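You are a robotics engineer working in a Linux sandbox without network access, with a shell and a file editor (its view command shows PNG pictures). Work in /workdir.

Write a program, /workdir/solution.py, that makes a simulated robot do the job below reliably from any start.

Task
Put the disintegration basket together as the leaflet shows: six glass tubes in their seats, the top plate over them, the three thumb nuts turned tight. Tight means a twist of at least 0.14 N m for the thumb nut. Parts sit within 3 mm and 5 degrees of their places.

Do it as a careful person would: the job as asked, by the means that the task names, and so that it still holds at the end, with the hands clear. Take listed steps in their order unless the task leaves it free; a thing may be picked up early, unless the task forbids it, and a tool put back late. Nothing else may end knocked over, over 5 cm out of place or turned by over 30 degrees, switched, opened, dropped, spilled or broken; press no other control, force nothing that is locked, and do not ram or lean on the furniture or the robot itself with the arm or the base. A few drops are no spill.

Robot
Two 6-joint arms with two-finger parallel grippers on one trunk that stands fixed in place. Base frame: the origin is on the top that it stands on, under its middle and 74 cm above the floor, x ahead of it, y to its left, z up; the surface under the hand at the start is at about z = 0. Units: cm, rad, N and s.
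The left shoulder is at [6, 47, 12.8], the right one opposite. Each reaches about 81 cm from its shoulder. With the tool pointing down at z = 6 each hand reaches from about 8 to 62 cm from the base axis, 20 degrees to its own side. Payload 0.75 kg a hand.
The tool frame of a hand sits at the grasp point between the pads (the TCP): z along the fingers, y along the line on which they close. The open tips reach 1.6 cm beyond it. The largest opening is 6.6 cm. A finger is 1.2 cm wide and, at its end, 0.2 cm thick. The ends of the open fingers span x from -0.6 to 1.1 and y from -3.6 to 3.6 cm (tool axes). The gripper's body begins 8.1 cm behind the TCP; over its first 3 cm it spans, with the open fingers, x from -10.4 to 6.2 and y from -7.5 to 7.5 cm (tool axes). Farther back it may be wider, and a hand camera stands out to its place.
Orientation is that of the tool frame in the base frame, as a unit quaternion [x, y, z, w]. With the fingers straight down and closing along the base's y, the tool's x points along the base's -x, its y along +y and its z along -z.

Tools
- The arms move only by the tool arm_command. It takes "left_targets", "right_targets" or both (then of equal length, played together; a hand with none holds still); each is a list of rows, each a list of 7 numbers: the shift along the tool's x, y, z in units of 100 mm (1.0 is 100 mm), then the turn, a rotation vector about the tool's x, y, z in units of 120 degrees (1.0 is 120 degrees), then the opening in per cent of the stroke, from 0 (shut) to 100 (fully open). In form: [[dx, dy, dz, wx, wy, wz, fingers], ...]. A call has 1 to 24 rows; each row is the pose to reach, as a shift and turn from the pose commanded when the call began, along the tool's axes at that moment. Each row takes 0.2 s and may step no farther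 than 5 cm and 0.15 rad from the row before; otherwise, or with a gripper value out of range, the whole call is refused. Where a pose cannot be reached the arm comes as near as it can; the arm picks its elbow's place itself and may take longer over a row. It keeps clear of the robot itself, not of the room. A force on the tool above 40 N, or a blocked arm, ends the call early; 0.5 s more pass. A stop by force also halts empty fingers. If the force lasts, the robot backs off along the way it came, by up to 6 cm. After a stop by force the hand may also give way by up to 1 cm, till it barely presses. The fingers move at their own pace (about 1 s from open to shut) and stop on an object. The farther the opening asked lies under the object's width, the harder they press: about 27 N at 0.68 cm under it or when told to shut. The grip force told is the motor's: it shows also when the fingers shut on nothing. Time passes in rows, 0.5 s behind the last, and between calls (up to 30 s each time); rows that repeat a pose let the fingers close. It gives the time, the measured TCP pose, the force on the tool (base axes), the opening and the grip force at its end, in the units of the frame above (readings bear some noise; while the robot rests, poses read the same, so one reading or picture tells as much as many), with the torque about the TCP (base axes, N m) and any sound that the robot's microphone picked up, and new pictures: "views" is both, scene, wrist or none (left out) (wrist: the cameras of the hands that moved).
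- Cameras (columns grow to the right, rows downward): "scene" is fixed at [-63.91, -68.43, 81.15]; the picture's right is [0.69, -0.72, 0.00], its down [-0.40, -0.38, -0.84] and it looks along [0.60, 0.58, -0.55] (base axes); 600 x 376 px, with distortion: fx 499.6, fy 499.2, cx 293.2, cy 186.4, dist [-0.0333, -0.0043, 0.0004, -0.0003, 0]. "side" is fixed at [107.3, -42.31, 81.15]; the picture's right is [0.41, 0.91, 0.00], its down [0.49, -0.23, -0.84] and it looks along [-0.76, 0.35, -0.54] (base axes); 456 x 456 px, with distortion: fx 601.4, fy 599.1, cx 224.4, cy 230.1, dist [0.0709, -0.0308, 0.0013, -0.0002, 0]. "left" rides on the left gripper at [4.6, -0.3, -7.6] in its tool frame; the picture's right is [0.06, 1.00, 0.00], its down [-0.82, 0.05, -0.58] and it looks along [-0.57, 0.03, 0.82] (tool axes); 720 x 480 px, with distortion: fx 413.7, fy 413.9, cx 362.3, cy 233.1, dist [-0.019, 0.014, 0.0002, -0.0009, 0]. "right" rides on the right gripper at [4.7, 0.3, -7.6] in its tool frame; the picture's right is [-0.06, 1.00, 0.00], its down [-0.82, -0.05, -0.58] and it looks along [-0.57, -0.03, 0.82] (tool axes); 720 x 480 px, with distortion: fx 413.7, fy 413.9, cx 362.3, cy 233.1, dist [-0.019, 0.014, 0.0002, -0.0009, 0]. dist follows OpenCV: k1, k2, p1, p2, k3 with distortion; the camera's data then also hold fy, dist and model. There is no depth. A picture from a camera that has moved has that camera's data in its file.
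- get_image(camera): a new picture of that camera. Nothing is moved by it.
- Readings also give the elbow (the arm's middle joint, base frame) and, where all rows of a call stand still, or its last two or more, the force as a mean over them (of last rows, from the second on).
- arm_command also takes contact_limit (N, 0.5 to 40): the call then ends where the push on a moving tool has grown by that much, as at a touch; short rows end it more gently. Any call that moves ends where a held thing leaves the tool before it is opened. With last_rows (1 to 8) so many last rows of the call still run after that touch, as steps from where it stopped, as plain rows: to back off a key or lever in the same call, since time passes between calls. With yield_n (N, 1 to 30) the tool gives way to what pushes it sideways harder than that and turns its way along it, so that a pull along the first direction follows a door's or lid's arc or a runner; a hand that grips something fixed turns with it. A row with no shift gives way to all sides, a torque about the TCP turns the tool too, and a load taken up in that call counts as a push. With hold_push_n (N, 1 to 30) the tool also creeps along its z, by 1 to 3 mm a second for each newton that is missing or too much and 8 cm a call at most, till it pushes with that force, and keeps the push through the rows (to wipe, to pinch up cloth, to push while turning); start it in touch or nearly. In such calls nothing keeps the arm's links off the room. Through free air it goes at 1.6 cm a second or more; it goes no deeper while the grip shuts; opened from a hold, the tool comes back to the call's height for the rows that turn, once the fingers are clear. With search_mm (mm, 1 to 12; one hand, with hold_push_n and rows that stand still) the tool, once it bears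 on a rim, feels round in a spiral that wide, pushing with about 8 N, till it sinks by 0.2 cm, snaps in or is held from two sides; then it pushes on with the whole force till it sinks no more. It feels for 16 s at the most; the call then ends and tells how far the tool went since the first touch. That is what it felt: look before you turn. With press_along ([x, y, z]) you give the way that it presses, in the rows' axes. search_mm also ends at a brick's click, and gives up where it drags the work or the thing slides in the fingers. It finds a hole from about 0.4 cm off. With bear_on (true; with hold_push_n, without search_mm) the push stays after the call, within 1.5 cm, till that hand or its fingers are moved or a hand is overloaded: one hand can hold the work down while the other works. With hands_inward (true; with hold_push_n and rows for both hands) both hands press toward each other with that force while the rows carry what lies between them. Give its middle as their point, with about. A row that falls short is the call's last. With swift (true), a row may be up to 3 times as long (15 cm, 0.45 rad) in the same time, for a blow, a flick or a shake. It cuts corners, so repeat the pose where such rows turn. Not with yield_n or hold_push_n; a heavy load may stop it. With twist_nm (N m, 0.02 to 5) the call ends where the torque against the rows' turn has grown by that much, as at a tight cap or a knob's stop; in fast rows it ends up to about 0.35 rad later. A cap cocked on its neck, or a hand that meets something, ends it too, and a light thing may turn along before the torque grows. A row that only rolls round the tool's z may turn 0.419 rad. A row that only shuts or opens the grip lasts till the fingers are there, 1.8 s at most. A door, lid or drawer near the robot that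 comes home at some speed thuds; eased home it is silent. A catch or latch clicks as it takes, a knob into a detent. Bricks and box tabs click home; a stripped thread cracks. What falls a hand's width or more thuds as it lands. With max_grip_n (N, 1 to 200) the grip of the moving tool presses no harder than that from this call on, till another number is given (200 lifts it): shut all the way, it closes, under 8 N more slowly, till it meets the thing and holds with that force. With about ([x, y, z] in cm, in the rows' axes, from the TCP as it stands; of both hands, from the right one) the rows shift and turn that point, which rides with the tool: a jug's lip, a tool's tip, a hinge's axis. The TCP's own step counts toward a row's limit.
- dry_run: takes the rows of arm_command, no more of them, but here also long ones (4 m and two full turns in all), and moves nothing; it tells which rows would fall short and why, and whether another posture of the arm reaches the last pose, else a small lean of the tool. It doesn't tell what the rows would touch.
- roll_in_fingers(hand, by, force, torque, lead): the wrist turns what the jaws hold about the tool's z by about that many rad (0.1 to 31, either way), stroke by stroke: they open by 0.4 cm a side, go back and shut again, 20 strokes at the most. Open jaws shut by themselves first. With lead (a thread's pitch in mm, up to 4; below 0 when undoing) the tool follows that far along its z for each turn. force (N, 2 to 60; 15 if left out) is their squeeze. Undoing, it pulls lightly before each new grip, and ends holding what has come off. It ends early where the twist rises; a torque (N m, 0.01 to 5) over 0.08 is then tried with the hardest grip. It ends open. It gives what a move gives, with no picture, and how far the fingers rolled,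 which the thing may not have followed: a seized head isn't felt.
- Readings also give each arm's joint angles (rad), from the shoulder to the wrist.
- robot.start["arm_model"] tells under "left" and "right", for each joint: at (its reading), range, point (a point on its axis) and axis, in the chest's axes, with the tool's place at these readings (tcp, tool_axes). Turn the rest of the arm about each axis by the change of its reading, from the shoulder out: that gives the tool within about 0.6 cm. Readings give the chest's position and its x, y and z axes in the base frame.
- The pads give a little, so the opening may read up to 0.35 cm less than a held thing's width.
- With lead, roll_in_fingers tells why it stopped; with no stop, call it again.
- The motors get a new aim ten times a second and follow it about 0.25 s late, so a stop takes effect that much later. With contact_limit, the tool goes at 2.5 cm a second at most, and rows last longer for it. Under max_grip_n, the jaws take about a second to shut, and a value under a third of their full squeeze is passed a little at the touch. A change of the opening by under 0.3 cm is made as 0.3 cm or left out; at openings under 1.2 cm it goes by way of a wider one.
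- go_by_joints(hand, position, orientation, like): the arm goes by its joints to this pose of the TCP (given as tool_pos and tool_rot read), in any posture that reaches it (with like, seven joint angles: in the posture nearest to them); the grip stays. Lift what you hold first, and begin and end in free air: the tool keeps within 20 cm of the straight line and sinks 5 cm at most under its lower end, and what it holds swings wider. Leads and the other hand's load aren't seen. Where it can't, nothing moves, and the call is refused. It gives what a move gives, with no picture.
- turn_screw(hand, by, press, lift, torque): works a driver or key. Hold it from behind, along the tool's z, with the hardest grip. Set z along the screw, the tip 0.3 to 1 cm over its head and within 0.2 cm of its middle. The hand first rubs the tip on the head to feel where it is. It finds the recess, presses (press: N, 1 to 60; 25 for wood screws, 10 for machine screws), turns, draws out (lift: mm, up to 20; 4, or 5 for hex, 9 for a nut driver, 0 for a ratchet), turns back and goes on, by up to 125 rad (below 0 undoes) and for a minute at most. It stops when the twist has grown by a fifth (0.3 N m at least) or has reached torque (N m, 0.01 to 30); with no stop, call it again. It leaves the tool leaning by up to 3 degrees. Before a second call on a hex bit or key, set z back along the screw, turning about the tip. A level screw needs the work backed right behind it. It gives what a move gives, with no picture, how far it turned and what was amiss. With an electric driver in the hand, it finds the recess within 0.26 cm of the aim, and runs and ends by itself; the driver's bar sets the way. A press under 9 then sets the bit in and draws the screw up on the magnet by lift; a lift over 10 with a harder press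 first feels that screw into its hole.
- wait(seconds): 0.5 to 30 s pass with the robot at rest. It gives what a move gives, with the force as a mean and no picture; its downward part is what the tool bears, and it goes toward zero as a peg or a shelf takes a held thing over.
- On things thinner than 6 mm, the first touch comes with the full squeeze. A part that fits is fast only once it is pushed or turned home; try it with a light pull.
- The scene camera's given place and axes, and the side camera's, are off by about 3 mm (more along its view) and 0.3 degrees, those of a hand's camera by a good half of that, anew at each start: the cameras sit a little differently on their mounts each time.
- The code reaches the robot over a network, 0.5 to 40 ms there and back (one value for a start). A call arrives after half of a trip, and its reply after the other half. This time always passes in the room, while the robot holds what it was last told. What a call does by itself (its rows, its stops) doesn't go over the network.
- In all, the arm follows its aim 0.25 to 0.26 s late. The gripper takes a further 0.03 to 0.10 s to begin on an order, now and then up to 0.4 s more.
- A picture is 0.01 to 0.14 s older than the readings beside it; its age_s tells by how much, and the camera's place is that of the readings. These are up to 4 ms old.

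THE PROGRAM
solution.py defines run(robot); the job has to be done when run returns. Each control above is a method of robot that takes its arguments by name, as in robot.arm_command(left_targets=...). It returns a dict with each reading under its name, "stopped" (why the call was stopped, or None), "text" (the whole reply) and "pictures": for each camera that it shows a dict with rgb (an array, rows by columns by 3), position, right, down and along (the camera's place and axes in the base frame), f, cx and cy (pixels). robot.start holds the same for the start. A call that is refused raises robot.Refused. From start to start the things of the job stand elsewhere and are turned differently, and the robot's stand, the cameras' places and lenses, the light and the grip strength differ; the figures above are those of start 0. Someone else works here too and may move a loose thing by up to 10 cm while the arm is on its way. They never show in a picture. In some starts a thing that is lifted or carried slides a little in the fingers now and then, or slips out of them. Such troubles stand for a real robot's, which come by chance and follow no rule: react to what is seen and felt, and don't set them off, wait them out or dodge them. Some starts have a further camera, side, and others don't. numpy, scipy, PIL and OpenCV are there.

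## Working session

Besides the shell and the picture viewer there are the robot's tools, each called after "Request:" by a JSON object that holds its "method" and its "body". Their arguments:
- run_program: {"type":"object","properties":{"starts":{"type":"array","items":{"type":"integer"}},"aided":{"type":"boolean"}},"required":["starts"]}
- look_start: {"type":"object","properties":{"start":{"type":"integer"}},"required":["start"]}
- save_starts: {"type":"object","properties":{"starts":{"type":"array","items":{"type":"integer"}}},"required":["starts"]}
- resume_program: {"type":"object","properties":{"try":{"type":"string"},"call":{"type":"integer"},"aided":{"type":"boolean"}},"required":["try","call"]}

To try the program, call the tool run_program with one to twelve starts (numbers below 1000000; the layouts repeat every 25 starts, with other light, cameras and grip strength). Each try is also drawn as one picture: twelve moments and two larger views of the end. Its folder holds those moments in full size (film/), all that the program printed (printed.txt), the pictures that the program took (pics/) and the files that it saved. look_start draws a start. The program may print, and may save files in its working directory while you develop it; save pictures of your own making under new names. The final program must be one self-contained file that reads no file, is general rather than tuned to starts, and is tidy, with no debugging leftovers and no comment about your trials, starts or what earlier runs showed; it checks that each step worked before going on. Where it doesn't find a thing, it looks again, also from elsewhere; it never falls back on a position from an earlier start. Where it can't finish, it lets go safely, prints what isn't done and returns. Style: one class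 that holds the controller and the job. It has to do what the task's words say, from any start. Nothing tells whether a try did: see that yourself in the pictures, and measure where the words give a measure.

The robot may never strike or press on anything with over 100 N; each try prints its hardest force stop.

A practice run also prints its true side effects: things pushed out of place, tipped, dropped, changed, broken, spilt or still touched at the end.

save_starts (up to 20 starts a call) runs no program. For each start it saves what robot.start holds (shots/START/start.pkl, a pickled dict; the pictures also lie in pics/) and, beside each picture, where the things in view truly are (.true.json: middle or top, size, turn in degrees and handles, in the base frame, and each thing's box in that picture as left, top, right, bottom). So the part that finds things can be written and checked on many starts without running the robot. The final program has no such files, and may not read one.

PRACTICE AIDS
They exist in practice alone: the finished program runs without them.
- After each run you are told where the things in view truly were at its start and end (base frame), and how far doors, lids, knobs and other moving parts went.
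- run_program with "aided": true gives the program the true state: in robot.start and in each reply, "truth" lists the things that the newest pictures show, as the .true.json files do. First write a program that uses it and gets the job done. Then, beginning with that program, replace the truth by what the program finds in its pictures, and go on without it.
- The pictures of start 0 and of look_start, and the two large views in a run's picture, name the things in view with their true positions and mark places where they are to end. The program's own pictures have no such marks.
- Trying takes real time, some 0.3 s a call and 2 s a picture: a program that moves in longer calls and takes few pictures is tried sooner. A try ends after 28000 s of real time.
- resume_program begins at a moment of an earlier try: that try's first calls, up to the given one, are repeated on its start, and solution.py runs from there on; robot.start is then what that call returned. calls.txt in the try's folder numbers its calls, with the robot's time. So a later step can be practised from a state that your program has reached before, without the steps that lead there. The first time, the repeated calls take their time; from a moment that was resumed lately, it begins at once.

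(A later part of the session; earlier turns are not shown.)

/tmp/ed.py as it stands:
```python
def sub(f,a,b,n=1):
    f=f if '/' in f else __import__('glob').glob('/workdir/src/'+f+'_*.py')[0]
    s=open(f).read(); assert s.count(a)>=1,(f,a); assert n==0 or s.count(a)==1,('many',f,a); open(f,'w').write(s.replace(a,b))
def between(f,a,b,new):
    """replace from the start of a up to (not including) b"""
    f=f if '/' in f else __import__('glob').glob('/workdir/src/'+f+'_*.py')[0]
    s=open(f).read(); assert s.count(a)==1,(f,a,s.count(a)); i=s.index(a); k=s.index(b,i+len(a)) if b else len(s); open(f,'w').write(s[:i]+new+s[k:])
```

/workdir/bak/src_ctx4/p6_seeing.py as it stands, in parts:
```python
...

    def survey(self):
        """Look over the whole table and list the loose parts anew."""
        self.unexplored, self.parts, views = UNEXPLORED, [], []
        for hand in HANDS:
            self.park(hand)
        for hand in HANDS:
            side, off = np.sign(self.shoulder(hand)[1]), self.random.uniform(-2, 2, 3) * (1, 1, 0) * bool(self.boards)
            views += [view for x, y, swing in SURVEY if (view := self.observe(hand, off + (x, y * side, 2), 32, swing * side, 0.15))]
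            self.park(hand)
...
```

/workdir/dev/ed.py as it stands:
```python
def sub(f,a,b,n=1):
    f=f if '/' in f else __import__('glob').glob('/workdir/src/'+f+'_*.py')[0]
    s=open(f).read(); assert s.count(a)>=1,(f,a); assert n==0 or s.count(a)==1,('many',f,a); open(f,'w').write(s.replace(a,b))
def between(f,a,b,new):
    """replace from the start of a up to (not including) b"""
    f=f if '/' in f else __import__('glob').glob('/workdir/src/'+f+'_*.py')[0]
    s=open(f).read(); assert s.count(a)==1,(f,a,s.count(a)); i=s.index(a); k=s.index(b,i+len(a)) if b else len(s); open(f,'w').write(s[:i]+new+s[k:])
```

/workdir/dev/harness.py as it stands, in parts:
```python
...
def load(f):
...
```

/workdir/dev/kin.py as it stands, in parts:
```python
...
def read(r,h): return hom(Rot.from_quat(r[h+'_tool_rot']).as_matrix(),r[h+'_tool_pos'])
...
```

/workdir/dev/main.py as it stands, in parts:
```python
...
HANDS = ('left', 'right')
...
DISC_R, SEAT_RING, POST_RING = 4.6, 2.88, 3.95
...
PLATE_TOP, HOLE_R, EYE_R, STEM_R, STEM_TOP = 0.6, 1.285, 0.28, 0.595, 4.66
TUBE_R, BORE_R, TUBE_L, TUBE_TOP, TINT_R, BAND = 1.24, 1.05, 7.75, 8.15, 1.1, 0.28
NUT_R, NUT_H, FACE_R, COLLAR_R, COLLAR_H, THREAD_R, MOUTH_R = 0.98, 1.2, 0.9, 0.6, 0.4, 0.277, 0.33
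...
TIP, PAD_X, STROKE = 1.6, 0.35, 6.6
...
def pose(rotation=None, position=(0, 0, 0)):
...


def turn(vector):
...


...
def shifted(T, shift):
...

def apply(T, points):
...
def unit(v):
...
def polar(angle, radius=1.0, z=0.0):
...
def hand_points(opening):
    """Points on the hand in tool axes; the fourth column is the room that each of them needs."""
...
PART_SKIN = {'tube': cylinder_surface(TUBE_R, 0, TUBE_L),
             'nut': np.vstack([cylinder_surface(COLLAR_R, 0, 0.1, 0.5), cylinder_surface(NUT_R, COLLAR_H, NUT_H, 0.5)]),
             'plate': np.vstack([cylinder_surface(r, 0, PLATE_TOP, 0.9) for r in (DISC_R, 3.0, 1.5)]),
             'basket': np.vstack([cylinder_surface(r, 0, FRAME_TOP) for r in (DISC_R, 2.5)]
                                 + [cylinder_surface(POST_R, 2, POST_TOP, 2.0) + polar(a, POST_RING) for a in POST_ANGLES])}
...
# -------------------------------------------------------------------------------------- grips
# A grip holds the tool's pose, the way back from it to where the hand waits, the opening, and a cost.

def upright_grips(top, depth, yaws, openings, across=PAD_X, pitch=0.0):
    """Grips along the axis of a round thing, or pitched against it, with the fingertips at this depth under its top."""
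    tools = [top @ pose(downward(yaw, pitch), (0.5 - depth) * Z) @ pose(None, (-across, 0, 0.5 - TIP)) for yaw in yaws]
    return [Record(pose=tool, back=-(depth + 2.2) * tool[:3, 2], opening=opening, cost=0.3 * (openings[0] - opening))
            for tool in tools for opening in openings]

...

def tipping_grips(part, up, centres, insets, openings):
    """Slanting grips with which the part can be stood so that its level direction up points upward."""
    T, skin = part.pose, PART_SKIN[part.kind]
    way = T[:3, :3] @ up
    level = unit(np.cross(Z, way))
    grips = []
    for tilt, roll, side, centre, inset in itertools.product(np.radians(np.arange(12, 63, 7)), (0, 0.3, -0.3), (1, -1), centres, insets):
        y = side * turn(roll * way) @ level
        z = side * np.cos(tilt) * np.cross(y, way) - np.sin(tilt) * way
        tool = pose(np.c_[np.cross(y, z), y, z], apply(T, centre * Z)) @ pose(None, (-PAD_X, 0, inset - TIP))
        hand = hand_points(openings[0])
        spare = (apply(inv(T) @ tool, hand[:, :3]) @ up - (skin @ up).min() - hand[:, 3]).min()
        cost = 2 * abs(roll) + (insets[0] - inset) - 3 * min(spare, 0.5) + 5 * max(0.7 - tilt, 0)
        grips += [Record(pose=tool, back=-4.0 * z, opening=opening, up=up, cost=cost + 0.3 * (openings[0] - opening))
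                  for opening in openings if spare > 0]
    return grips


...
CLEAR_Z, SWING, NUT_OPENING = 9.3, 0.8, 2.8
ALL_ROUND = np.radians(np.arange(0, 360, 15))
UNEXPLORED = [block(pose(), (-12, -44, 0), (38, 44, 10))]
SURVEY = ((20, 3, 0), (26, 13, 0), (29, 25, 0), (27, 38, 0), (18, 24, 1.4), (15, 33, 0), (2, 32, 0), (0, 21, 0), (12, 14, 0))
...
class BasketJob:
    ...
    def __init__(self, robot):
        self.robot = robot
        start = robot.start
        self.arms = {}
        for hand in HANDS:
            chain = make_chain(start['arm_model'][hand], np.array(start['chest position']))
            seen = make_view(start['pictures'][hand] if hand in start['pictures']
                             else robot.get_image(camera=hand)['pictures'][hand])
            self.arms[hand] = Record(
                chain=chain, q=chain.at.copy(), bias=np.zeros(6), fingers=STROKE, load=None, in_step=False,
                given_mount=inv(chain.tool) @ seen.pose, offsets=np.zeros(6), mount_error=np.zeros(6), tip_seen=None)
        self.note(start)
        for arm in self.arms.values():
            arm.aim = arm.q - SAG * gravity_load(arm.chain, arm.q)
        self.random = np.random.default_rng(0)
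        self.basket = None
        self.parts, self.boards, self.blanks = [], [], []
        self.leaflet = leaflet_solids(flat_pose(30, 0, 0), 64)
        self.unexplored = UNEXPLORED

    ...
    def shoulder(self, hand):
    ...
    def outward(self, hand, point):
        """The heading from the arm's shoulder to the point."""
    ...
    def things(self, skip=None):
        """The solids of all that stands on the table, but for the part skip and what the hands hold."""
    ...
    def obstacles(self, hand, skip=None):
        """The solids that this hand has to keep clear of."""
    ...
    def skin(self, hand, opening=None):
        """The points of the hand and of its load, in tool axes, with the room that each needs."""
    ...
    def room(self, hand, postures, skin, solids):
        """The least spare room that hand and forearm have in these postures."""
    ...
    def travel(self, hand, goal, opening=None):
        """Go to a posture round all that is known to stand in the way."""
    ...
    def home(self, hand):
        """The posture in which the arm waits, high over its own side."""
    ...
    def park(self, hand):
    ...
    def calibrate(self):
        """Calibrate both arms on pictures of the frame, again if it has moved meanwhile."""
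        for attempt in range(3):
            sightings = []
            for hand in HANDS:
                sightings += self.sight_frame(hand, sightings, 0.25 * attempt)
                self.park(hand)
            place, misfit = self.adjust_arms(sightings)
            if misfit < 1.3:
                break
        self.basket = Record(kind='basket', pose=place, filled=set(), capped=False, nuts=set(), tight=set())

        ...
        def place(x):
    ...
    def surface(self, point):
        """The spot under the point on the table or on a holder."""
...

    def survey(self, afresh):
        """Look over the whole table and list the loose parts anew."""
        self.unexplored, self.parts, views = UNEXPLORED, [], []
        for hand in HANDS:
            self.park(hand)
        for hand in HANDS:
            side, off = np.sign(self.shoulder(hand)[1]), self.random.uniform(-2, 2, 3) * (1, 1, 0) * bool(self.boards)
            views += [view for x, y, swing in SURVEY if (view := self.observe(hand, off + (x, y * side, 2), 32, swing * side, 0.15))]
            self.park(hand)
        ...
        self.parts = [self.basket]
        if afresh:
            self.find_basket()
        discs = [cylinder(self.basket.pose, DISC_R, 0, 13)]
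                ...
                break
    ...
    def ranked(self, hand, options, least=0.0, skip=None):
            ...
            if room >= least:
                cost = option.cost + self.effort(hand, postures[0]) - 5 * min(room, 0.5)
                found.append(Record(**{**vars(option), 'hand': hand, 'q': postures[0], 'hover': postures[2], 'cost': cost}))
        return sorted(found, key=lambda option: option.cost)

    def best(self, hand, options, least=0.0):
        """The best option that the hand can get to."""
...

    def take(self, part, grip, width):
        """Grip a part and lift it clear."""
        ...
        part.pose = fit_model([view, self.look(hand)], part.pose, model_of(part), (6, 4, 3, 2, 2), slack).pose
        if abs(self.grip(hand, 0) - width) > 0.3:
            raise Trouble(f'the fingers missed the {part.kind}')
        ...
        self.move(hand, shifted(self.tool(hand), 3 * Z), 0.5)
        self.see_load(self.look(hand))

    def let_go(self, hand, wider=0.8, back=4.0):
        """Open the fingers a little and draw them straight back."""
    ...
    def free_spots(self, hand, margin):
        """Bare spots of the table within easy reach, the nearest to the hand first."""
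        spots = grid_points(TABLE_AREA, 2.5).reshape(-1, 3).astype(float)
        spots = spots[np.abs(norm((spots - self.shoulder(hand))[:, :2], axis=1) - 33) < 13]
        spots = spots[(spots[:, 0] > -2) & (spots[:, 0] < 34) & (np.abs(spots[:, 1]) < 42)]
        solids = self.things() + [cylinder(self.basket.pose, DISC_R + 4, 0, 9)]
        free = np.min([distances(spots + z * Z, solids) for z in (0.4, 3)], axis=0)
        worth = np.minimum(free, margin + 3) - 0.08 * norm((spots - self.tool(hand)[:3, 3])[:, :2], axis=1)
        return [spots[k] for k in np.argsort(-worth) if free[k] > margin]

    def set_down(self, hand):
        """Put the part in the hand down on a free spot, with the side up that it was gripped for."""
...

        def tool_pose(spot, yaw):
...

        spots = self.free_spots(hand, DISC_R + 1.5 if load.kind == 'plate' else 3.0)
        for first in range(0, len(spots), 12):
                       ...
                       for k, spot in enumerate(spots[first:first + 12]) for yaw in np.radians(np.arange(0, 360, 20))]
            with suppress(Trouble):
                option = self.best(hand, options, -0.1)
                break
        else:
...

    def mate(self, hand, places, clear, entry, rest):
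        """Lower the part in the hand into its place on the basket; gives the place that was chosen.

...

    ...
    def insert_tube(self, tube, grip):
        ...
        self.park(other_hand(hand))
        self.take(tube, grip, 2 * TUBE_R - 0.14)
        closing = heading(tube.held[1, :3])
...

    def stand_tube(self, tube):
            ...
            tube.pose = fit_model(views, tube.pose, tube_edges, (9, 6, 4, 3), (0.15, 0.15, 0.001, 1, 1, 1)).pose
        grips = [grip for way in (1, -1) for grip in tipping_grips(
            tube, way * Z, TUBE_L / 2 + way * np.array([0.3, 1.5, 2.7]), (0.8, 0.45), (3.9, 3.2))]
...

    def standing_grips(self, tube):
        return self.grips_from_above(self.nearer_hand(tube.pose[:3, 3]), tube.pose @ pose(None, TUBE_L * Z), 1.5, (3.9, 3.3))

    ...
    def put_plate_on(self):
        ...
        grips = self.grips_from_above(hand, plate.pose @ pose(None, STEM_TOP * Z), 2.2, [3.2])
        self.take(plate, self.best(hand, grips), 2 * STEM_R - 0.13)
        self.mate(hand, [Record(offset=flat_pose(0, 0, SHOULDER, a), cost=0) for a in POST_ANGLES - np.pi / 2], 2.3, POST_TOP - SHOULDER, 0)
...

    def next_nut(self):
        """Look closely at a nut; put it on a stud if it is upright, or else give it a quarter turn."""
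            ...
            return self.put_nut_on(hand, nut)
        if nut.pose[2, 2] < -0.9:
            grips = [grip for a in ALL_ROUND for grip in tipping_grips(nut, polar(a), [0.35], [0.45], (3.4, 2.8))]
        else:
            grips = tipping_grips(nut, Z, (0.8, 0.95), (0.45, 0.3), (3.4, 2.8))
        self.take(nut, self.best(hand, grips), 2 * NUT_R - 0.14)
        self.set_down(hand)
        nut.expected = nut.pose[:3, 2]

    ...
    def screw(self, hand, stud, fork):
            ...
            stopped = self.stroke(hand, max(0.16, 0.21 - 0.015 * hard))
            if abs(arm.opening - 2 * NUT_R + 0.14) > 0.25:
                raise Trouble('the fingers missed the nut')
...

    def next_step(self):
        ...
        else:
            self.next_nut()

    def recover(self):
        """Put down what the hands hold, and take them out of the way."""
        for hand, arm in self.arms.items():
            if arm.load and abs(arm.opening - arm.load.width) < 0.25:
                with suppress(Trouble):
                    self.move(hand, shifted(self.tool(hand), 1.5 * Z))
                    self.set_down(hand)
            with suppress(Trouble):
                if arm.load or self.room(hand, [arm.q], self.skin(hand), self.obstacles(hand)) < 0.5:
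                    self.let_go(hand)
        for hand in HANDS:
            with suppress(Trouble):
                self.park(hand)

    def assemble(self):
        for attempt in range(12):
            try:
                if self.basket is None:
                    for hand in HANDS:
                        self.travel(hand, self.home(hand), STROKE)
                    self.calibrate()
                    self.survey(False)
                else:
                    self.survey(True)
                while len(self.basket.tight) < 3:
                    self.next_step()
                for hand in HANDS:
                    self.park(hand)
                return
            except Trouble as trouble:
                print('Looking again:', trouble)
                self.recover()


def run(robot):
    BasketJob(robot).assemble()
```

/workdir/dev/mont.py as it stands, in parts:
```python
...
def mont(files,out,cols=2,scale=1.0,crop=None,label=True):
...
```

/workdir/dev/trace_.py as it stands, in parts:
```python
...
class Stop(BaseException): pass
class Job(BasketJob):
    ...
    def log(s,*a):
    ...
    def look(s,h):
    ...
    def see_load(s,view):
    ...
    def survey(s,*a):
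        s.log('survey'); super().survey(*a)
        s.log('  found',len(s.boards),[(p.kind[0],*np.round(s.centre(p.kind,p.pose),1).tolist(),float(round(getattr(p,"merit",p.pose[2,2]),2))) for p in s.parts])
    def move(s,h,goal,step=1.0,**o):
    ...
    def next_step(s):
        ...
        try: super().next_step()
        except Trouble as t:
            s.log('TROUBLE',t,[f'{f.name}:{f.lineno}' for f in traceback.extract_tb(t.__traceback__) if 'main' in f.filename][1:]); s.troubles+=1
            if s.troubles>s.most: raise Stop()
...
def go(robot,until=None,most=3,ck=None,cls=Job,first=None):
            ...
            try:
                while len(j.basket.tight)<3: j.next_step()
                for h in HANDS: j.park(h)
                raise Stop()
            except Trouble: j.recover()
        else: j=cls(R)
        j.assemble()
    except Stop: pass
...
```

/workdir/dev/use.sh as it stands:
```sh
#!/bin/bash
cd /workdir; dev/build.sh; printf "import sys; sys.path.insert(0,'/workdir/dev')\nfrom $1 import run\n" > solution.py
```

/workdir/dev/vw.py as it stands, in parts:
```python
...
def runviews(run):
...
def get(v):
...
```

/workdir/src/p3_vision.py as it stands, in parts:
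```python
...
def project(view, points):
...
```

View /workdir/v/a.png

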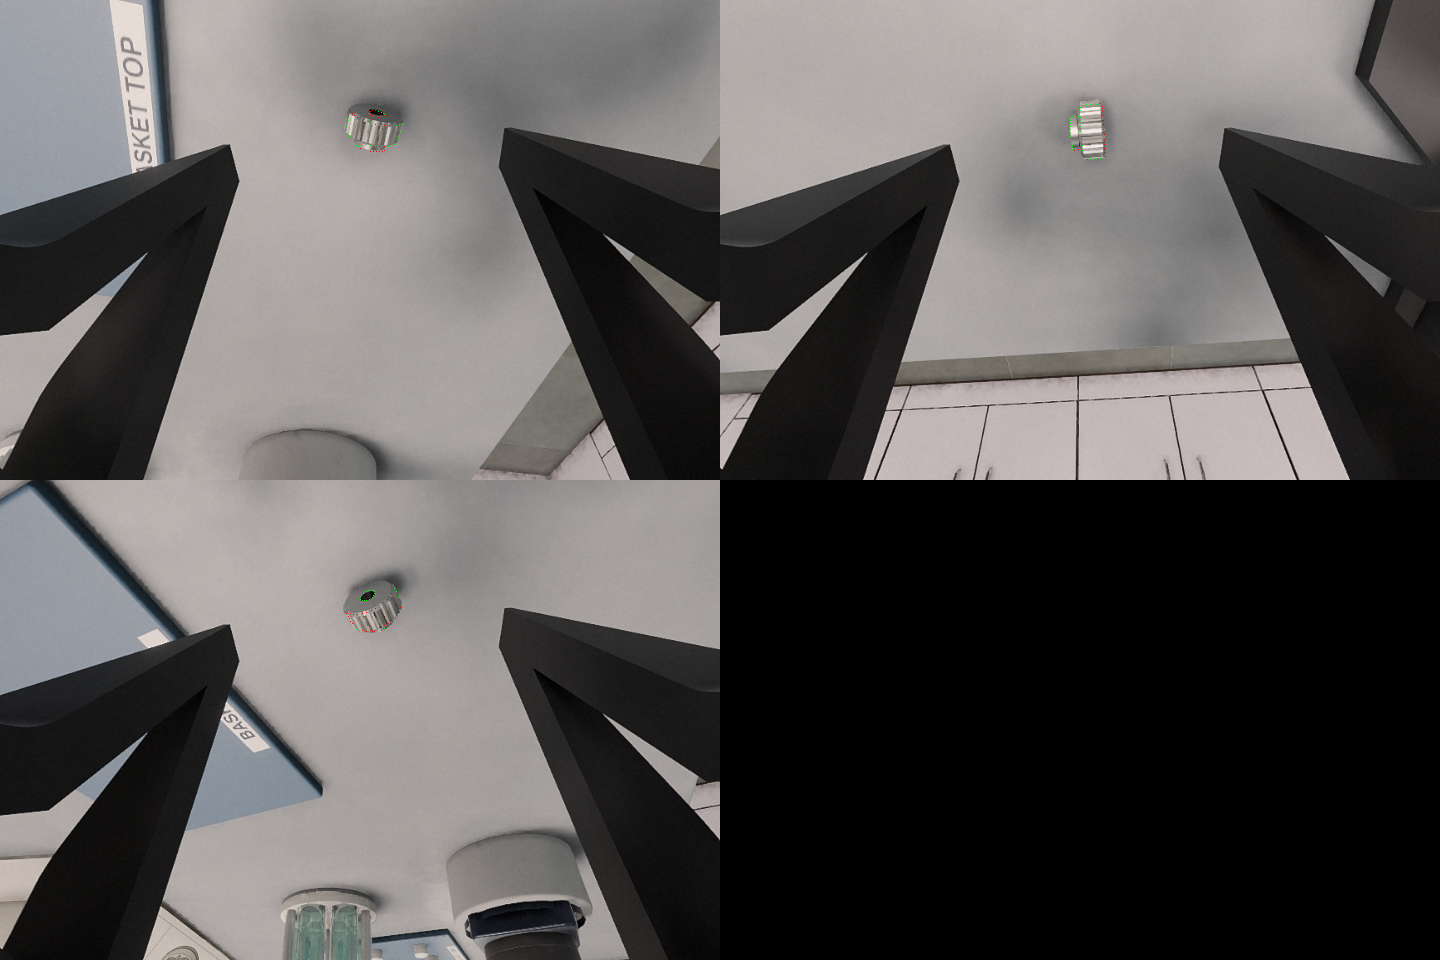

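```bash
cd /workdir; cat > /tmp/e.py <<'EOF'
import sys; sys.path.insert(0,'/workdir/dev')
from ed import *
between('p4z','def tipping_grips(',None,'''def slanting_grips(part, axis, up, centres, insets, openings):
    """Grips across a level axis of the part, with which it can be put down so that its direction up points upward."""
    T, floor = part.pose, (PART_SKIN[part.kind] @ up).min()
    way, hand = T[:3, :3] @ axis, hand_points(openings[0])
    level = unit(np.cross(Z, way))
    grips = []
    for tilt, roll, side, centre, inset in itertools.product(np.radians(np.arange(-58, 63, 7)), (0, 0.3, -0.3), (1, -1), centres, insets):
        y = side * turn(roll * way) @ level
        z = side * np.cos(tilt) * np.cross(y, way) - np.sin(tilt) * way
        tool = pose(np.c_[np.cross(y, z), y, z], apply(T, centre * Z)) @ pose(None, (-PAD_X, 0, inset - TIP))
        spare = (apply(inv(T) @ tool, hand[:, :3]) @ up - floor - hand[:, 3]).min()
        cost = 2 * abs(roll) + (insets[0] - inset) - 3 * min(spare, 0.5) + 6 * max(0.64 + z @ T[:3, :3] @ up, 0)
        grips += [Record(pose=tool, back=-4.0 * z, opening=opening, up=up, cost=cost + 0.3 * (openings[0] - opening))
                  for opening in openings if spare > 0]
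    return grips


def righting_grips(part, righting):
    """Grips on a lying tube or on a nut that is not upright: for a quarter turn if righting, or else to carry it as it lies."""
    if part.kind == 'tube':
        ways = [(way * Z, TUBE_L / 2 + way * np.array([0.3, 1.5, 2.7]), (0.8, 0.45), (3.9, 3.2)) for way in (1, -1)]
    elif part.pose[2, 2] > -0.9:
        ways = [(Z, (0.8, 0.95), (0.45, 0.3), (3.4, 2.8))]
    else:
        ways = [(polar(a), [0.35], [0.45], (3.4, 2.8)) for a in ALL_ROUND]
    return [grip for axis, *sizes in ways for grip in slanting_grips(part, axis, axis if righting else part.pose[2, :3], *sizes)]
''')
sub('p5',"ALL_ROUND = np.radians(np.arange(0, 360, 15))\n","")
sub('p4z',"and a cost.\n\n","and a cost.\n\nALL_ROUND = np.radians(np.arange(0, 360, 15))\nGRIPPED = {'tube': 2 * TUBE_R - 0.14, 'nut': 2 * NUT_R - 0.14, 'plate': 2 * STEM_R - 0.13}\n\n\n")
sub('p7',"def take(self, part, grip, width):","def take(self, part, grip):")
sub('p7',"abs(self.grip(hand, 0) - width) > 0.3","abs(self.grip(hand, 0) - GRIPPED[part.kind]) > 0.3")
sub('p8',"self.take(tube, grip, 2 * TUBE_R - 0.14)","self.take(tube, grip)")
sub('p8',"self.take(plate, self.best(hand, grips), 2 * STEM_R - 0.13)","self.take(plate, self.best(hand, grips))")
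sub('p8',"        self.take(nut, self.best(hand, grips), 2 * NUT_R - 0.14)\n        facing","        self.take(nut, self.best(hand, grips))\n        facing")
sub('p8',"abs(arm.opening - 2 * NUT_R + 0.14) > 0.25","abs(arm.opening - GRIPPED['nut']) > 0.25")
between('p8',"        grips = [grip for way in (1, -1) for grip in tipping_grips(","    def standing_grips",'''        self.turn_upright(hand, tube)
        if abs(tube.pose[2, 2]) > 0.9:
            tube.pose = pose(None, self.surface(apply(tube.pose, TUBE_L / 2 * Z)))

''')
between('p8',"        if nut.pose[2, 2] < -0.9:\n","        nut.expected =","        self.turn_upright(hand, nut)\n")
sub('p7',"    def mate(self",'''    def turn_upright(self, hand, part):
        """Give a part a quarter turn toward upright; where there is no room for that, lay it down in a better place."""
        try:
            grip = self.best(hand, righting_grips(part, True))
        except Trouble:
            grip = self.best(hand, righting_grips(part, False))
        self.take(part, grip)
        self.set_down(hand)

    def mate(self''')
between('p7',"        spots = spots[np.abs(norm((spots - self.shoulder(hand))","        solids = self.things() + [cyl","""        spots = spots[(spots[:, 0] > -2) & (spots[:, 0] < 34) & (np.abs(spots[:, 1]) < 42)]
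        radii = norm((spots - self.shoulder(hand))[:, :2], axis=1)
""")
sub('p7',"        return [spots[k] for k in np.argsort(-worth) if free[k] > margin]","        worth -= 0.3 * np.maximum(27 - radii, 0)\n        return [spots[k] for k in np.argsort(-worth) if free[k] > margin and 20 < radii[k] < 46]")
between('p7',"        spots = self.free_spots(hand,","            with suppress(Trouble):\n                option =",'''        def choice(spot, yaw, cost):
            """A part that is left lying is best taken again if it lies across the arm."""
            T = tool_pose(spot, yaw)
            cost += 3 * abs((T @ load.held)[:3, 2] @ polar(self.outward(hand, spot)))
            return Record(pose=T, back=3 * Z, opening=load.width + 1, cost=cost, spot=spot, yaw=yaw)

        lying = load.kind == 'tube' and abs(load.up[2]) < 0.9
        spots = self.free_spots(hand, DISC_R + 1.5 if load.kind == 'plate' or lying else 3.0)
        for first in range(0, len(spots), 12):
            options = [choice(spot, yaw, 0.03 * k) for k, spot in enumerate(spots[first:first + 12]) for yaw in ALL_ROUND]
''')
sub('p7',"        self.see_load(self.look(hand))\n        goal = tool_pose","        with suppress(Trouble):\n            self.see_load(self.look(hand))\n        goal = tool_pose")
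sub('p7',"- 5 * min(room, 0.5)\n","- 5 * min(room, 0.5)\n                cost += self.random.normal(0, 0.15 * min(self.setbacks, 4))\n")
sub('p5',"        self.basket = None\n","        self.basket, self.setbacks = None, 0\n")
between('p8',"    def recover(self):","\n\ndef run(",'''    def recover(self):
        """Put down what the hands hold, and take them out of the way."""
        for hand, arm in self.arms.items():
            if arm.load and abs(arm.opening - arm.load.width) < 0.25:
                with suppress(Trouble):
                    self.move(hand, shifted(self.tool(hand), 1.5 * Z))
                with suppress(Trouble):
                    self.set_down(hand)
            if arm.load and abs(arm.opening - arm.load.width) < 0.25:
                height = apply(self.tool(hand) @ arm.load.held, PART_SKIN[arm.load.kind])[:, 2].min()
                with suppress(Trouble):
                    self.move(hand, shifted(self.tool(hand), -height * Z), 0.5, contact_limit=10)
            with suppress(Trouble):
                if arm.load or self.room(hand, [arm.q], self.skin(hand), self.obstacles(hand)) < 0.5:
                    self.let_go(hand)
        for hand in HANDS:
            with suppress(Trouble):
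                self.park(hand)

    def left_to_do(self):
        """How many of each kind of step are still open."""
        basket = self.basket or Record(filled=(), capped=False, nuts=(), tight=())
        return {'tubes to seat': 6 - len(basket.filled), 'top plate to put on': 1 - basket.capped,
                'nuts to put on': 3 - len(basket.nuts), 'nuts to tighten': 3 - len(basket.tight)}

    def assemble(self):
        """Work step by step, and look over the table anew after each setback."""
        fewest, surveyed = sum(self.left_to_do().values()), False
        for _ in range(80):
            try:
                if self.basket is None:
                    self.calibrate()
                if not surveyed:
                    self.survey()
                    surveyed = True
                self.next_step()
            except (Trouble, ValueError) as trouble:
                print('Looking again:', trouble)
                self.setbacks, surveyed = self.setbacks + 1, False
                self.recover()
            if (still := sum(self.left_to_do().values())) < fewest:
                fewest, self.setbacks = still, 0
            if (surveyed and not still) or self.setbacks > 9:
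                break
        undone = [f'{count} {what}' for what, count in self.left_to_do().items() if count]
        print('Not done: ' + ', '.join(undone) if undone else 'The basket is put together.')
''')
sub('p8',"        else:\n            self.next_nut()","        elif len(basket.nuts) < 3:\n            self.next_nut()")
sub('p6',"        for attempt in range(3):\n            sightings = []","        for hand in HANDS:\n            self.travel(hand, self.home(hand), STROKE)\n        for attempt in range(3):\n            sightings = []")
sub('p6',"def survey(self, afresh):","def survey(self):")
sub('p6',"        if afresh:\n","        if self.setbacks:\n")
EOF
python3 /tmp/e.py; python3 - <<'EOF'
import re
s=open('/workdir/dev/trace_.py').read()
s=s.replace("""            try:
                while len(j.basket.tight)<3: j.next_step()
                for h in HANDS: j.park(h)
                raise Stop()
            except Trouble: j.recover()
""","""            j.skip=True; j.__dict__.setdefault('setbacks',0)
""").replace("""        s.log('survey'); super()""","""        if s.__dict__.pop('skip',0): return
        s.log('survey'); super()""").replace("except Trouble as t:\n            s.log('TROUBLE'","except (Trouble,ValueError) as t:\n            s.log('TROUBLE'")
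open('/workdir/dev/trace_.py','w').write(s)
EOF
sed -n 60,72p dev/trace_.py; dev/use.sh e30; echo /workdir/runs/032_start6/ck_547.pkl > dev/ck.txt
```

```text
            j,_=restore(cls,R,ck); j.troubles=0; R.base=int(re.findall(r'ck_(\d+)',ck)[0])
            if first: first(j); raise Stop()
            j.skip=True; j.__dict__.setdefault('setbacks',0)
        else: j=cls(R)
        j.assemble()
    except Stop: pass
    b=j.basket
    print('END',b and (len(b.filled),b.capped,b.nuts,b.tight),'troubles',j.troubles,'calls',R.n,'sim %.0f real %.0f cpu %.0f'%(R.clock,time.time()-t0,time.process_time()))
def _tr(s,stud):
    p=stud_pose(s.basket,stud)[:3,3]
    T=[t for t in s.robot.truth or [] if t['name']=='thumb nut']; F=[t for t in s.robot.truth or [] if 'frame' in t['name'] or t['name']=='basket top plate']
    t=min(T,key=lambda t:norm(t['centre']-p)) if T else None
    return (t and (t['centre'],t['yaw'],t['tilt'])),[(f['centre'],f['yaw']) for f in F[:1]]
```

Request:
{"method": "resume_program", "body": {"try": "runs/032_start6", "call": 547, "aided": true}}

```text
start 6: the program ran to its end; ended at 1276 s after 377 calls; force stops 0; side effects: none; picture: runs/033_start6/film.png
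truly, at the start (base frame, cm): basket frame middle [15.1, 5.2, 4.6], turned -17.0 degrees; basket tube middle [4.3, 26.8, 3.9], turned -127.0 degrees; basket tube middle [3.4, 17.7, 1.2], turned 90.0 degrees; basket tube middle [13.1, 18.0, 4.7], turned -93.0 degrees; basket tube middle [18.1, 36.4, 1.2], turned -4.0 degrees; basket tube middle [17.2, 22.4, 4.7], turned -117.0 degrees; basket tube middle [18.7, 17.7, 4.7], turned -93.0 degrees; basket top plate middle [13.8, -18.8, 3.2], turned -60.0 degrees; thumb nut middle [5.3, -30.6, 0.6], turned -127.0 degrees; thumb nut middle [14.9, -36.4, 0.6], turned 82.0 degrees; thumb nut middle [19.4, -32.6, 1.4], turned -87.0 degrees; basket leaflet middle [43.8, 1.8, 13.3], turned -108.0 degrees; top plate holder middle [15.0, -25.5, 0.4], turned -90.0 degrees; basket tube holder middle [15.4, 23.7, 1.0], turned -93.0 degrees
truly, at the end (base frame, cm): basket frame middle [18.2, 3.9, 4.6], turned -127.0 degrees; basket tube middle [16.4, 1.6, 4.3], turned 121.0 degrees; basket tube middle [21.0, 3.5, 4.3], turned 66.0 degrees; basket tube middle [19.9, 6.2, 4.3], turned 125.0 degrees; basket tube middle [17.1, 6.6, 4.3], turned -151.0 degrees; basket tube middle [15.3, 4.3, 4.3], turned -153.0 degrees; basket tube middle [19.3, 1.3, 4.3], turned 124.0 degrees; basket top plate middle [18.2, 3.9, 9.9], turned -127.0 degrees; thumb nut middle [18.7, 7.8, 8.8], turned -154.0 degrees; thumb nut middle [21.3, 1.5, 9.3], turned -171.0 degrees; thumb nut middle [14.5, 2.4, 8.8], turned -142.0 degrees; basket tube holder middle [15.4, 23.7, 1.0], turned -93.0 degrees; basket leaflet middle [43.8, 1.8, 13.3], turned -108.0 degrees; top plate holder middle [15.0, -25.5, 0.4], turned -90.0 degrees
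Looking again: the nut is not where it was
Looking again: the basket is not where it was
END (6, True, {0, 1, 2}, {0, 1}) troubles 3 calls 377 sim 1276 real 859 cpu 27
```

```bash
cd /workdir; grep -vE "stroke False ask 0.210 twist (-|0.0)" runs/033_start6/trace.txt | cut -c1-200 | tail -110
```

```text
[547 0s] STEP 18 [0, 1, 2, 3, 4, 5] True {1} {1} cpu 0
[553 730s]  take nut z [-0.    0.08 -1.  ] o 3.4 c -3.6
[555 733s]   see nut [  0.85 -26.64   0.97] d [ 0.01 -0.    0.   -0.01] 0.70/67 err [-0.04 -0.24 -0.03] t90
[561 738s]   grip right 0.00 -> 1.87 [  0.97 -27.35   2.37]
[563 740s]   held nut [-0.74 -0.01  1.47] [ 1.   -0.   -0.09] 0.76 err [-0.06 -0.26 -0.04] t91
[563 740s]  set_down
[565 746s]   held nut [-0.77 -0.01  1.54] [ 1.   -0.   -0.09] 0.78 err [ 0.01 -0.08 -0.06] t90
[567 749s]   press lag [-0.08 -0.07  0.06] F [-1.4  2.5 11.6]
[569 752s]   grip right 2.87 -> 2.86 [ -1.87 -19.62   2.36]
[570 753s] STEP 19 [0, 1, 2, 3, 4, 5] True {1} {1} cpu 3
[576 768s]  take nut z [ 0.74  0.27 -0.62] o 3.4 c -0.9
[578 773s]   relocate FAILED nut [ -1.06 -19.17   0.9 ]
[578 773s] TROUBLE the nut is not where it was ['next_nut:1865', 'turn_upright:1685', 'take:1615', 'reach_for:1601', 'relocate:1542']
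[578 773s]  recover
[579 777s] survey
[627 837s]   see basket [17.62  2.7   0.  ] d [-0.07  0.06  0.05 -0.04] 0.89/279 err [-0.07 -0.21 -0.02] t0
[628 841s]   found 8 [('b', 17.6, 2.7, 4.6, 1.0), ('n', 14.6, -36.5, 0.6, 0.3700000047683716), ('n', -1.6, -20.1, 0.6, 0.3400000035762787)]
[628 841s] STEP 20 [0, 1, 2, 3, 4, 5] True {1} {1} cpu 10
[635 855s] STEP 21 [0, 1, 2, 3, 4, 5] True {1} {1} cpu 11
[642 873s]  take nut z [ 0.74  0.17 -0.65] o 3.4 c -1.0
[644 878s]   see nut [ -1.4  -19.39   0.9 ] d [ 0.03 -0.39 -0.01  0.07] 0.52/52 err [-0.38 -0.23 -0.05] t90
[650 884s]   grip right 0.00 -> 1.87 [ -3.12 -19.83   2.04]
[652 886s]   held nut [-0.58 -0.01  2.42] [ 0.59 -0.   -0.81] 0.83 err [-0.02 -0.15 -0.15] t90
[652 886s]  set_down
[655 894s]   held nut [-0.58 -0.01  2.41] [ 0.59 -0.   -0.81] 1.00 err [ 0.09 -0.22 -0.04] t5
[657 897s]   press lag [0.03 0.07 0.12] F [-3.1  0.7  9.5]
[659 899s]   grip right 2.87 -> 2.86 [ -2.44 -19.43   2.27]
[660 901s] STEP 22 [0, 1, 2, 3, 4, 5] True {1} {1} cpu 13
[662 905s]  take nut z [ 0. -0. -1.] o 2.8 c -1.9
[664 907s]   see nut [ -1.49 -19.6    0.01] d [ 0.   -0.01  0.01  0.  ] 0.90/52 err [ 0.01 -0.2   0.01] t0
[670 912s]   grip right 0.00 -> 1.87 [ -1.58 -19.4    1.92]
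[672 914s]   held nut [ 0.07 -0.01  1.88] [ 0. -0. -1.] 0.97 err [ 0.01 -0.31  0.05] t1
[672 914s]  mate
[675 921s]   held nut [ 0.07 -0.01  1.88] [ 0. -0. -1.] 0.97 err [-0.06 -0.15 -0.03] t1
[675 921s]   see basket [17.64  2.79  0.  ] d [0.26 0.02 0.09 0.  ] 0.80/128 err [-0.05 -0.11 -0.02] t0
[678 923s]   held nut [ 0.07 -0.01  1.88] [ 0.  0. -1.] 0.97 err [-0.11 -0.16 -0.05] t0
[678 923s]   see basket [17.61  2.77  0.01] d [-0.19 -0.03 -0.02  0.01] 0.87/98 err [-0.08 -0.12 -0.01] t0
[687 932s]   SUNK 0.51/0.55 calls 9 off [-0.03 -0.04] F [-2.9 -9.7  0.7]
[688 932s]   held nut [ 0.08 -0.02  1.88] [ 0.01  0.   -1.  ] 1.00 err [-0.16 -0.07 -0.01] t0
[688 932s]   see basket [17.6   2.75  0.05] d [ 0.44 -0.01 -0.02  0.04] 0.96/89 err [-0.1  -0.13  0.03] t0
[690 935s]   grip right 2.57 -> 2.57 [13.72  2.57 10.54]
[692 937s]   see basket [17.62  2.71  0.02] d [-0.31  0.02 -0.04 -0.03] 0.83/175 err [-0.07 -0.17 -0.01] t0
[692 937s] STEP 23 [0, 1, 2, 3, 4, 5] True {0, 1} {1} cpu 14
[692 937s]  tighten
[692 937s]  shift_basket
[694 940s]   see basket [17.6   2.72 -0.03] d [-0.11 -0.01  0.01 -0.05] 0.80/183 err [-0.08 -0.17 -0.05] t0
[699 946s]   grip right 0.00 -> 1.08 [17.75  2.66 11.67]
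[703 954s]   press lag [-0.03 -0.03 -0.05] F [ -2.8 -13.1  -0.2]
[705 957s]   grip right 2.28 -> 2.27 [17.55  2.84 11.63]
[707 959s]   relocate FAILED basket [17.59  2.64 -0.03]
[707 959s] TROUBLE the basket is not where it was ['tighten:1930', 'shift_basket:1756', 'relocate:1542']
[707 959s]  recover
[708 964s] survey
[756 1024s]   see basket [17.77  2.64  0.02] d [-0.09  0.07  0.03 -0.03] 0.92/253 err [-0.02 -0.26 -0.  ] t0
[757 1028s]   found 8 [('b', 17.8, 2.6, 4.6, 1.0), ('n', 19.1, -40.4, 0.6, 0.42)]
[757 1028s] STEP 24 [0, 1, 2, 3, 4, 5] True {0, 1} {1} cpu 21
[757 1028s]  tighten
[768 1043s]   grip left 2.21 -> 2.2 [17.57  7.26  9.86]
[772 1049s]   nut height 0.52 (([21.1, 0.6, 9.3], 130.0, 0), [([17.8, 2.9, 4.6], 115.0)])
[775 1051s]   nut height 0.51 (([21.1, 0.6, 9.3], 130.0, 0), [([17.8, 2.9, 4.6], 115.0)])
[785 1068s]   nut height 0.44 (([21.2, 0.6, 9.2], -145.0, 0), [([17.9, 2.9, 4.6], 115.0)])
[795 1084s]   nut height 0.38 (([21.3, 0.6, 9.2], -60.0, 0), [([18.1, 2.8, 4.6], 115.0)])
[805 1099s]   nut height 0.33 (([21.3, 0.5, 9.1], 26.0, 0), [([18.0, 2.8, 4.6], 115.0)])
[813 1114s]   nut height 0.27 (([21.4, 0.5, 9.0], 113.0, 0), [([18.1, 2.7, 4.6], 116.0)])
[816 1122s]   stroke False ask 0.210 twist 0.100 turned 1.58 open 1.87
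[823 1131s]   nut height 0.21 (([21.4, 0.6, 9.0], -157.0, 0), [([18.2, 2.8, 4.6], 116.0)])
[832 1147s]   nut height 0.16 (([21.4, 0.6, 8.9], -69.0, 0), [([18.1, 2.8, 4.6], 117.0)])
[841 1162s]   nut height 0.08 (([21.5, 0.7, 8.9], 19.0, 0), [([18.1, 2.8, 4.6], 117.0)])
[842 1164s]   stroke False ask 0.210 twist 0.120 turned 1.59 open 1.85
[846 1174s]   stroke False ask 0.210 twist 0.126 turned 1.58 open 1.83
[851 1178s]   nut height 0.03 (([21.5, 0.8, 8.8], 106.0, 0), [([18.2, 3.0, 4.6], 117.0)])
[852 1180s]   stroke True ask 0.195 twist -0.119 turned 0.59 open 1.83
[854 1182s]   grip right 2.80 -> 2.82 [21.27  0.86 10.42]
[860 1187s]   nut height 0.06 (([21.0, 1.1, 8.8], 87.0, 0), [([17.8, 3.4, 4.6], 114.0)])
[862 1190s]   grip right 3.82 -> 3.83 [21.04  1.03 10.23]
[867 1199s]   grip left 3.20 -> 3.21 [18.62  7.75  9.76]
[879 1221s]   see basket [17.77  3.7   0.02] d [-0.1   0.06 -0.   -0.01] 0.89/253 err [-0.12 -0.22 -0.  ] t0
[880 1225s] STEP 25 [0, 1, 2, 3, 4, 5] True {0, 1} {0, 1} cpu 24
[882 1228s]  take nut z [-0. -0. -1.] o 3.4 c -2.6
[884 1229s]   see nut [ 19.35 -40.24   0.1 ] d [ 0.   -0.05 -0.04 -0.01] 1.00/52 err [-0.15 -0.14  0.1 ] t0
[892 1236s]   grip right 0.00 -> 1.87 [ 19.57 -40.12   2.13]
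[894 1238s]   held nut [ 0.22 -0.01  2.08] [-0.01  0.   -1.  ] 0.97 err [-0.17 -0.12  0.07] t1
[894 1238s]  mate
[896 1244s]   held nut [ 0.22 -0.01  2.08] [-0.01  0.   -1.  ] 1.00 err [-0.18 -0.17  0.05] t1
[896 1244s]   see basket [17.74  3.76  0.  ] d [ 0.24 -0.03  0.07 -0.02] 0.86/126 err [-0.15 -0.13 -0.02] t0
[899 1246s]   held nut [ 0.22 -0.01  2.09] [-0.01  0.   -1.  ] 1.00 err [-0.18 -0.13  0.  ] t0
[899 1246s]   see basket [17.74  3.75  0.  ] d [-0.02 -0.   -0.01  0.  ] 0.87/102 err [-0.15 -0.13 -0.02] t0
[903 1249s]   SUNK 0.49/0.55 calls 4 off [0.02 0.01] F [-2.9 -9.1  1. ]
[904 1249s]   held nut [ 0.24 -0.01  2.08] [-0.01  0.   -1.  ] 1.00 err [-0.16 -0.11  0.  ] t0
[904 1249s]   see basket [17.78  3.76 -0.  ] d [ 0.29  0.04  0.01 -0.  ] 0.93/96 err [-0.11 -0.12 -0.03] t0
[906 1252s]   grip right 2.57 -> 2.57 [14.28  2.48 10.78]
[908 1254s]   see basket [17.82  3.76 -0.02] d [-0.05  0.04 -0.   -0.02] 0.86/179 err [-0.07 -0.12 -0.05] t0
[908 1254s] STEP 26 [0, 1, 2, 3, 4, 5] True {0, 1, 2} {0, 1} cpu 25
[908 1254s]  tighten
[908 1254s]  shift_basket
[910 1257s]   see basket [17.81  3.72 -0.07] d [ 0.27 -0.01 -0.04 -0.05] 0.76/172 err [-0.07 -0.15 -0.09] t0
[916 1264s]   grip right 0.00 -> 1.08 [17.91  3.72 11.54]
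[920 1272s]   press lag [ 0.1  -0.05 -0.01] F [ 6.2 23.1  0.9]
[922 1274s]   grip right 2.28 -> 2.27 [17.99  3.85 11.53]
[924 1276s]   relocate FAILED basket [17.97  3.77 -0.07]
[924 1276s] TROUBLE the basket is not where it was ['tighten:1930', 'shift_basket:1756', 'relocate:1542']
```

```bash
cd /workdir; sed -n 200,224p src/p3_vision.py; cat > dev/d2.py <<'EOF'
import sys; sys.path.insert(0,'/workdir/dev')
from vw import *
V=runviews('033_start6'); print([n for n in V if 570<n<580 or 635<n<653])
ims=[]
for n in (555,572,574,576,578,644,648,652):
    if n not in V: continue
    v=get(V[n]); t=min([t for t in v.truth if t['name']=='thumb nut'],key=lambda t:t['centre'][0]); print(n,t['centre'],t['yaw'],t['tilt'])
    c=project(v,np.array([t['centre']])+(0,-.2,0))[0].astype(int)
    im=v.rgb[max(c[1]-60,0):c[1]+60,c[0]-60:c[0]+60,::-1]; ims.append(cv2.resize(im,(360,360),interpolation=cv2.INTER_CUBIC))
mont.mont(ims,'/workdir/v/a.png',4,1.0)
EOF
python3 dev/d2.py
```

```text
def nut_edges(eye):
    """Groups: 0 the rim of a face, 1 the hole, 2 the collar, 3 the knurled sides."""
    steep = unit(eye - NUT_H / 2 * Z)[2]
    hole = rim_edges(NUT_H * Z, THREAD_R, 16, norm(eye) > 13, 1) if steep > 0 else rim_edges(0 * Z, MOUTH_R, 16, 1, 1)
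    collar = rim_edges(0 * Z, COLLAR_R, 30, 0, 2)
    if steep > 0.62:
        return np.vstack([rim_edges(NUT_H * Z, FACE_R, 36, 0, 0), hole])
    if steep < -0.62:
        face = rim_edges(COLLAR_H * Z, FACE_R, 36, 0, 0)
        return np.vstack([face[~behind(face, eye, 0 * Z, COLLAR_R, 0, COLLAR_H - 0.01)], hole, collar[near_side(collar, eye) > 0.6]])
    faces = np.vstack([rim_edges(z * Z, NUT_R, 36, 0, 0) for z in (COLLAR_H, NUT_H)])
    collar = np.vstack([collar[near_side(collar, eye) > 0.3], side_edges(0 * Z, COLLAR_R, 0.06, 0.3, 3, eye, 0, 2)])
    faces = faces[(near_side(faces, eye) > 0.3) & ~behind(faces, eye, 0 * Z, COLLAR_R, 0, COLLAR_H - 0.01)]
    rows = [faces, collar[~behind(collar, eye, 0 * Z, NUT_R + 0.05, COLLAR_H, NUT_H)],
            side_edges(0 * Z, NUT_R, COLLAR_H + 0.1, NUT_H - 0.1, 6, eye, 0, 3)]
    return np.vstack(rows + [hole] * bool(abs(steep) > 0.3))


def knurl_edges(eye):
    """Points on the side of a nut, where the picture changes round it but not along it."""
    E = np.vstack([rim_edges(z * Z, NUT_R, 60) for z in (COLLAR_H + 0.12, NUT_H - 0.4, NUT_H - 0.12)])
    E = E[near_side(E, eye) > 0.5]
    return np.c_[E[:, :3], E[:, 6:9], np.tile(Z, (len(E), 1)), E[:, 9:]]


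[572, 574, 576, 578, 638, 640, 642, 644, 648, 652]
555 [0.9, -27.0, 1.0] 0.0 90
572 [-1.6, -19.3, 1.0] -76.0 90
574 [-1.6, -19.3, 1.0] -76.0 90
576 [-1.6, -19.3, 1.0] -76.0 90
578 [-1.6, -19.3, 1.0] -76.0 90
644 [-1.6, -19.3, 1.0] -76.0 90
648 [-1.6, -19.3, 1.0] -76.0 90
652 [-1.5, -19.3, 4.1] -75.0 90
```

View /workdir/v/a.png

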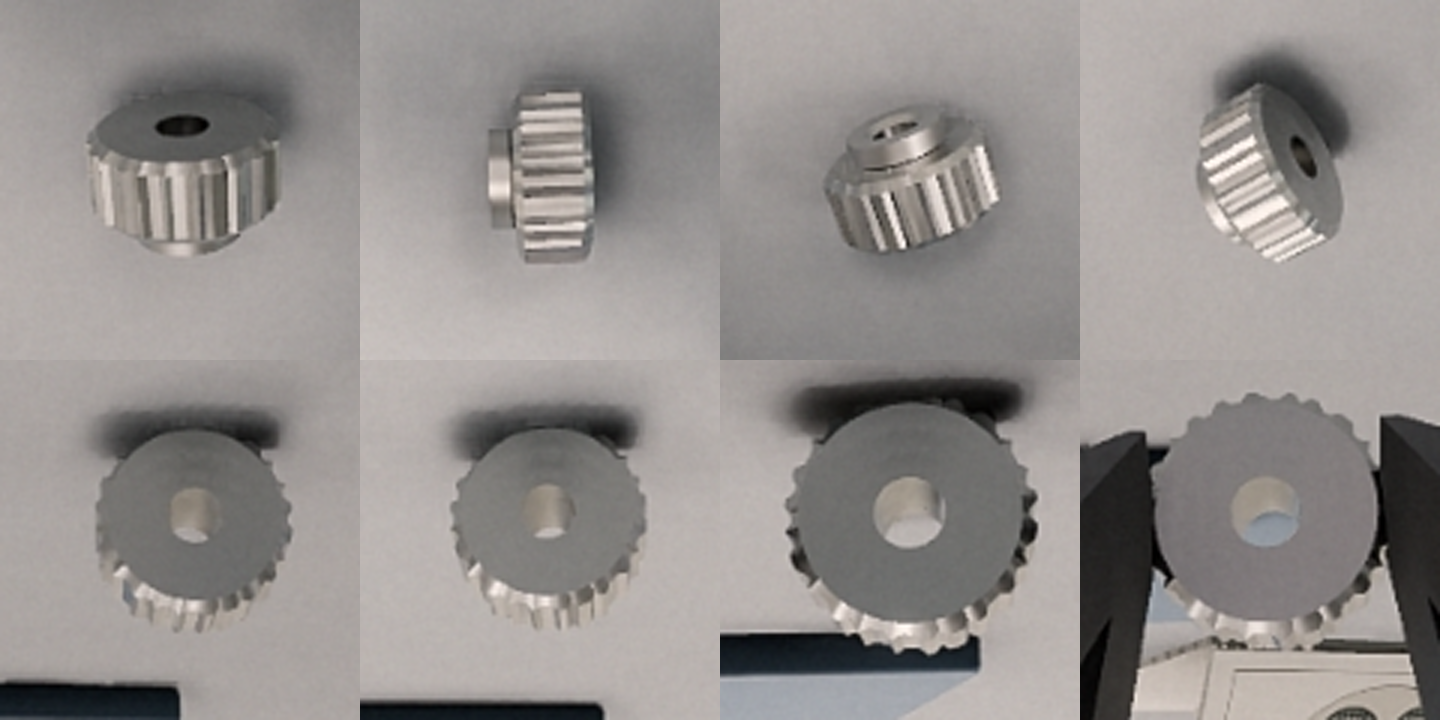

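```bash
cd /workdir; sed -n 225,231p src/p3_vision.py; sed -n 282,352p src/p3_vision.py
```

```text
def model_of(part):
    models = {'tube': tube_edges, 'nut': nut_edges, 'plate': plate_edges, 'basket': lambda eye: basket_edges(eye, part)}
    return models[part.kind]


# ------------------------------------------------------------------------------ edge fitting

def fit_model(views, T, model, reaches=(6, 4, 3, 2, 2), slack=FREE):
    """Fit an edge model to the views, starting at pose T.

    slack is how far the pose may plausibly lie from T: turns about and shifts along its own axes.
    """
    start, prior = T, np.diag(1.0 / np.asarray(slack, float) ** 2)
    result = Record(pose=T, score=0.0, count=0, groups={}, information=prior)
    for reach in reaches:
        rows = []
        for view in views:
            M, E, pixels, normals = visible_edges(prepared(view), T, model)
            if len(E):
                offset, found = search_edges(view, pixels, normals, E[:, 9], reach)
                slopes = [((to_pixels(view, apply(M @ nudge(d), E[:, :3])) - pixels) * normals).sum(1) / 1e-4
                          for d in np.eye(6) * 1e-4]
                rows.append(np.c_[np.array(slopes).T, offset, found, E[:, 9:]])
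        if not rows:
            return result
        rows = np.vstack(rows)
        J, offset, found, by_colour, group = rows[:, :6], rows[:, 6], rows[:, 7] > 0, np.abs(rows[:, 8]) > 1, rows[:, 9]
        moved = difference(inv(start) @ T, np.eye(4))
        step = np.zeros(6)
        for _ in range(6):
            weight = found / (1 + ((offset - J @ step) / (0.35 * reach)) ** 2) ** 2
            information = J.T @ (J * weight[:, None])
            step = np.linalg.solve(information + prior, J.T @ (weight * offset) - prior @ moved)
        T = T @ nudge(step)
        good = found & (np.abs(offset - J @ step) < 1.0 + 0.5 * by_colour)
        result = Record(pose=T, score=good.mean(), count=len(good), information=information,
                        groups={int(g): good[group == g].mean() for g in np.unique(group)})
    return result


def edge_field(image, seen, floor):
    """The slopes of a picture along x and y, those well over floor cut down to length 1."""
    gx, gy = (cv2.Sobel(blur(image, 1.0), cv2.CV_32F, *d) / 8 for d in ((1, 0), (0, 1)))
    scale = (seen / (np.hypot(gx, gy) + floor)).astype(np.float32)
    return gx * scale, gy * scale


def slide_model(views, T, model, shifts):
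    """The merit of the model at each of these shifts (base axes) from pose T."""
    total, count = np.zeros(len(shifts)), 0
    for view in views:
        M, E, _, normals = visible_edges(prepared(view), T, model)
        pixels = to_pixels(view, apply(M, E[:, :3])[None] + (shifts @ view.pose[:3, :3])[:, None])
        for kind in np.unique(np.abs(E[:, 9])).astype(int):
            mix, chosen = ((1, 0, 0), (1, 0, 0), (0, 3, 0), (1, 3, 0))[kind], np.abs(E[:, 9]) == kind
            if mix not in view.slopes:
                view.slopes[mix] = cv2.merge(edge_field(blur(view.layers @ np.float32(mix), 0.7), view.free, 1.5))
            across = (sample(view.slopes[mix], pixels[:, chosen], 0) * normals[chosen]).sum(2)
            total += (across * np.sign(E[chosen, 9]) if kind else 1.3 * np.abs(across) - 0.3).sum(1)
        count += len(E)
    return total / max(count, 20)


def locate(view, starts, model, shifts, slack):
    """Search for the model at these shifts from each of the start poses, and fit it at the best."""
    merits = np.array([slide_model([view], T, model, shifts) for T in starts])
    k, n = np.unravel_index(merits.argmax(), merits.shape)
    return fit_model([view], shifted(starts[k], shifts[n]), model, (6, 4, 3, 2, 2), slack)


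def square_grid(half, step):
    a = np.arange(-half, half + 1e-6, step)
    return np.array([(x, y, 0.0) for x in a for y in a])


def around(point, half):
    return point[0] - half, point[1] - half, point[0] + half, point[1] + half
```

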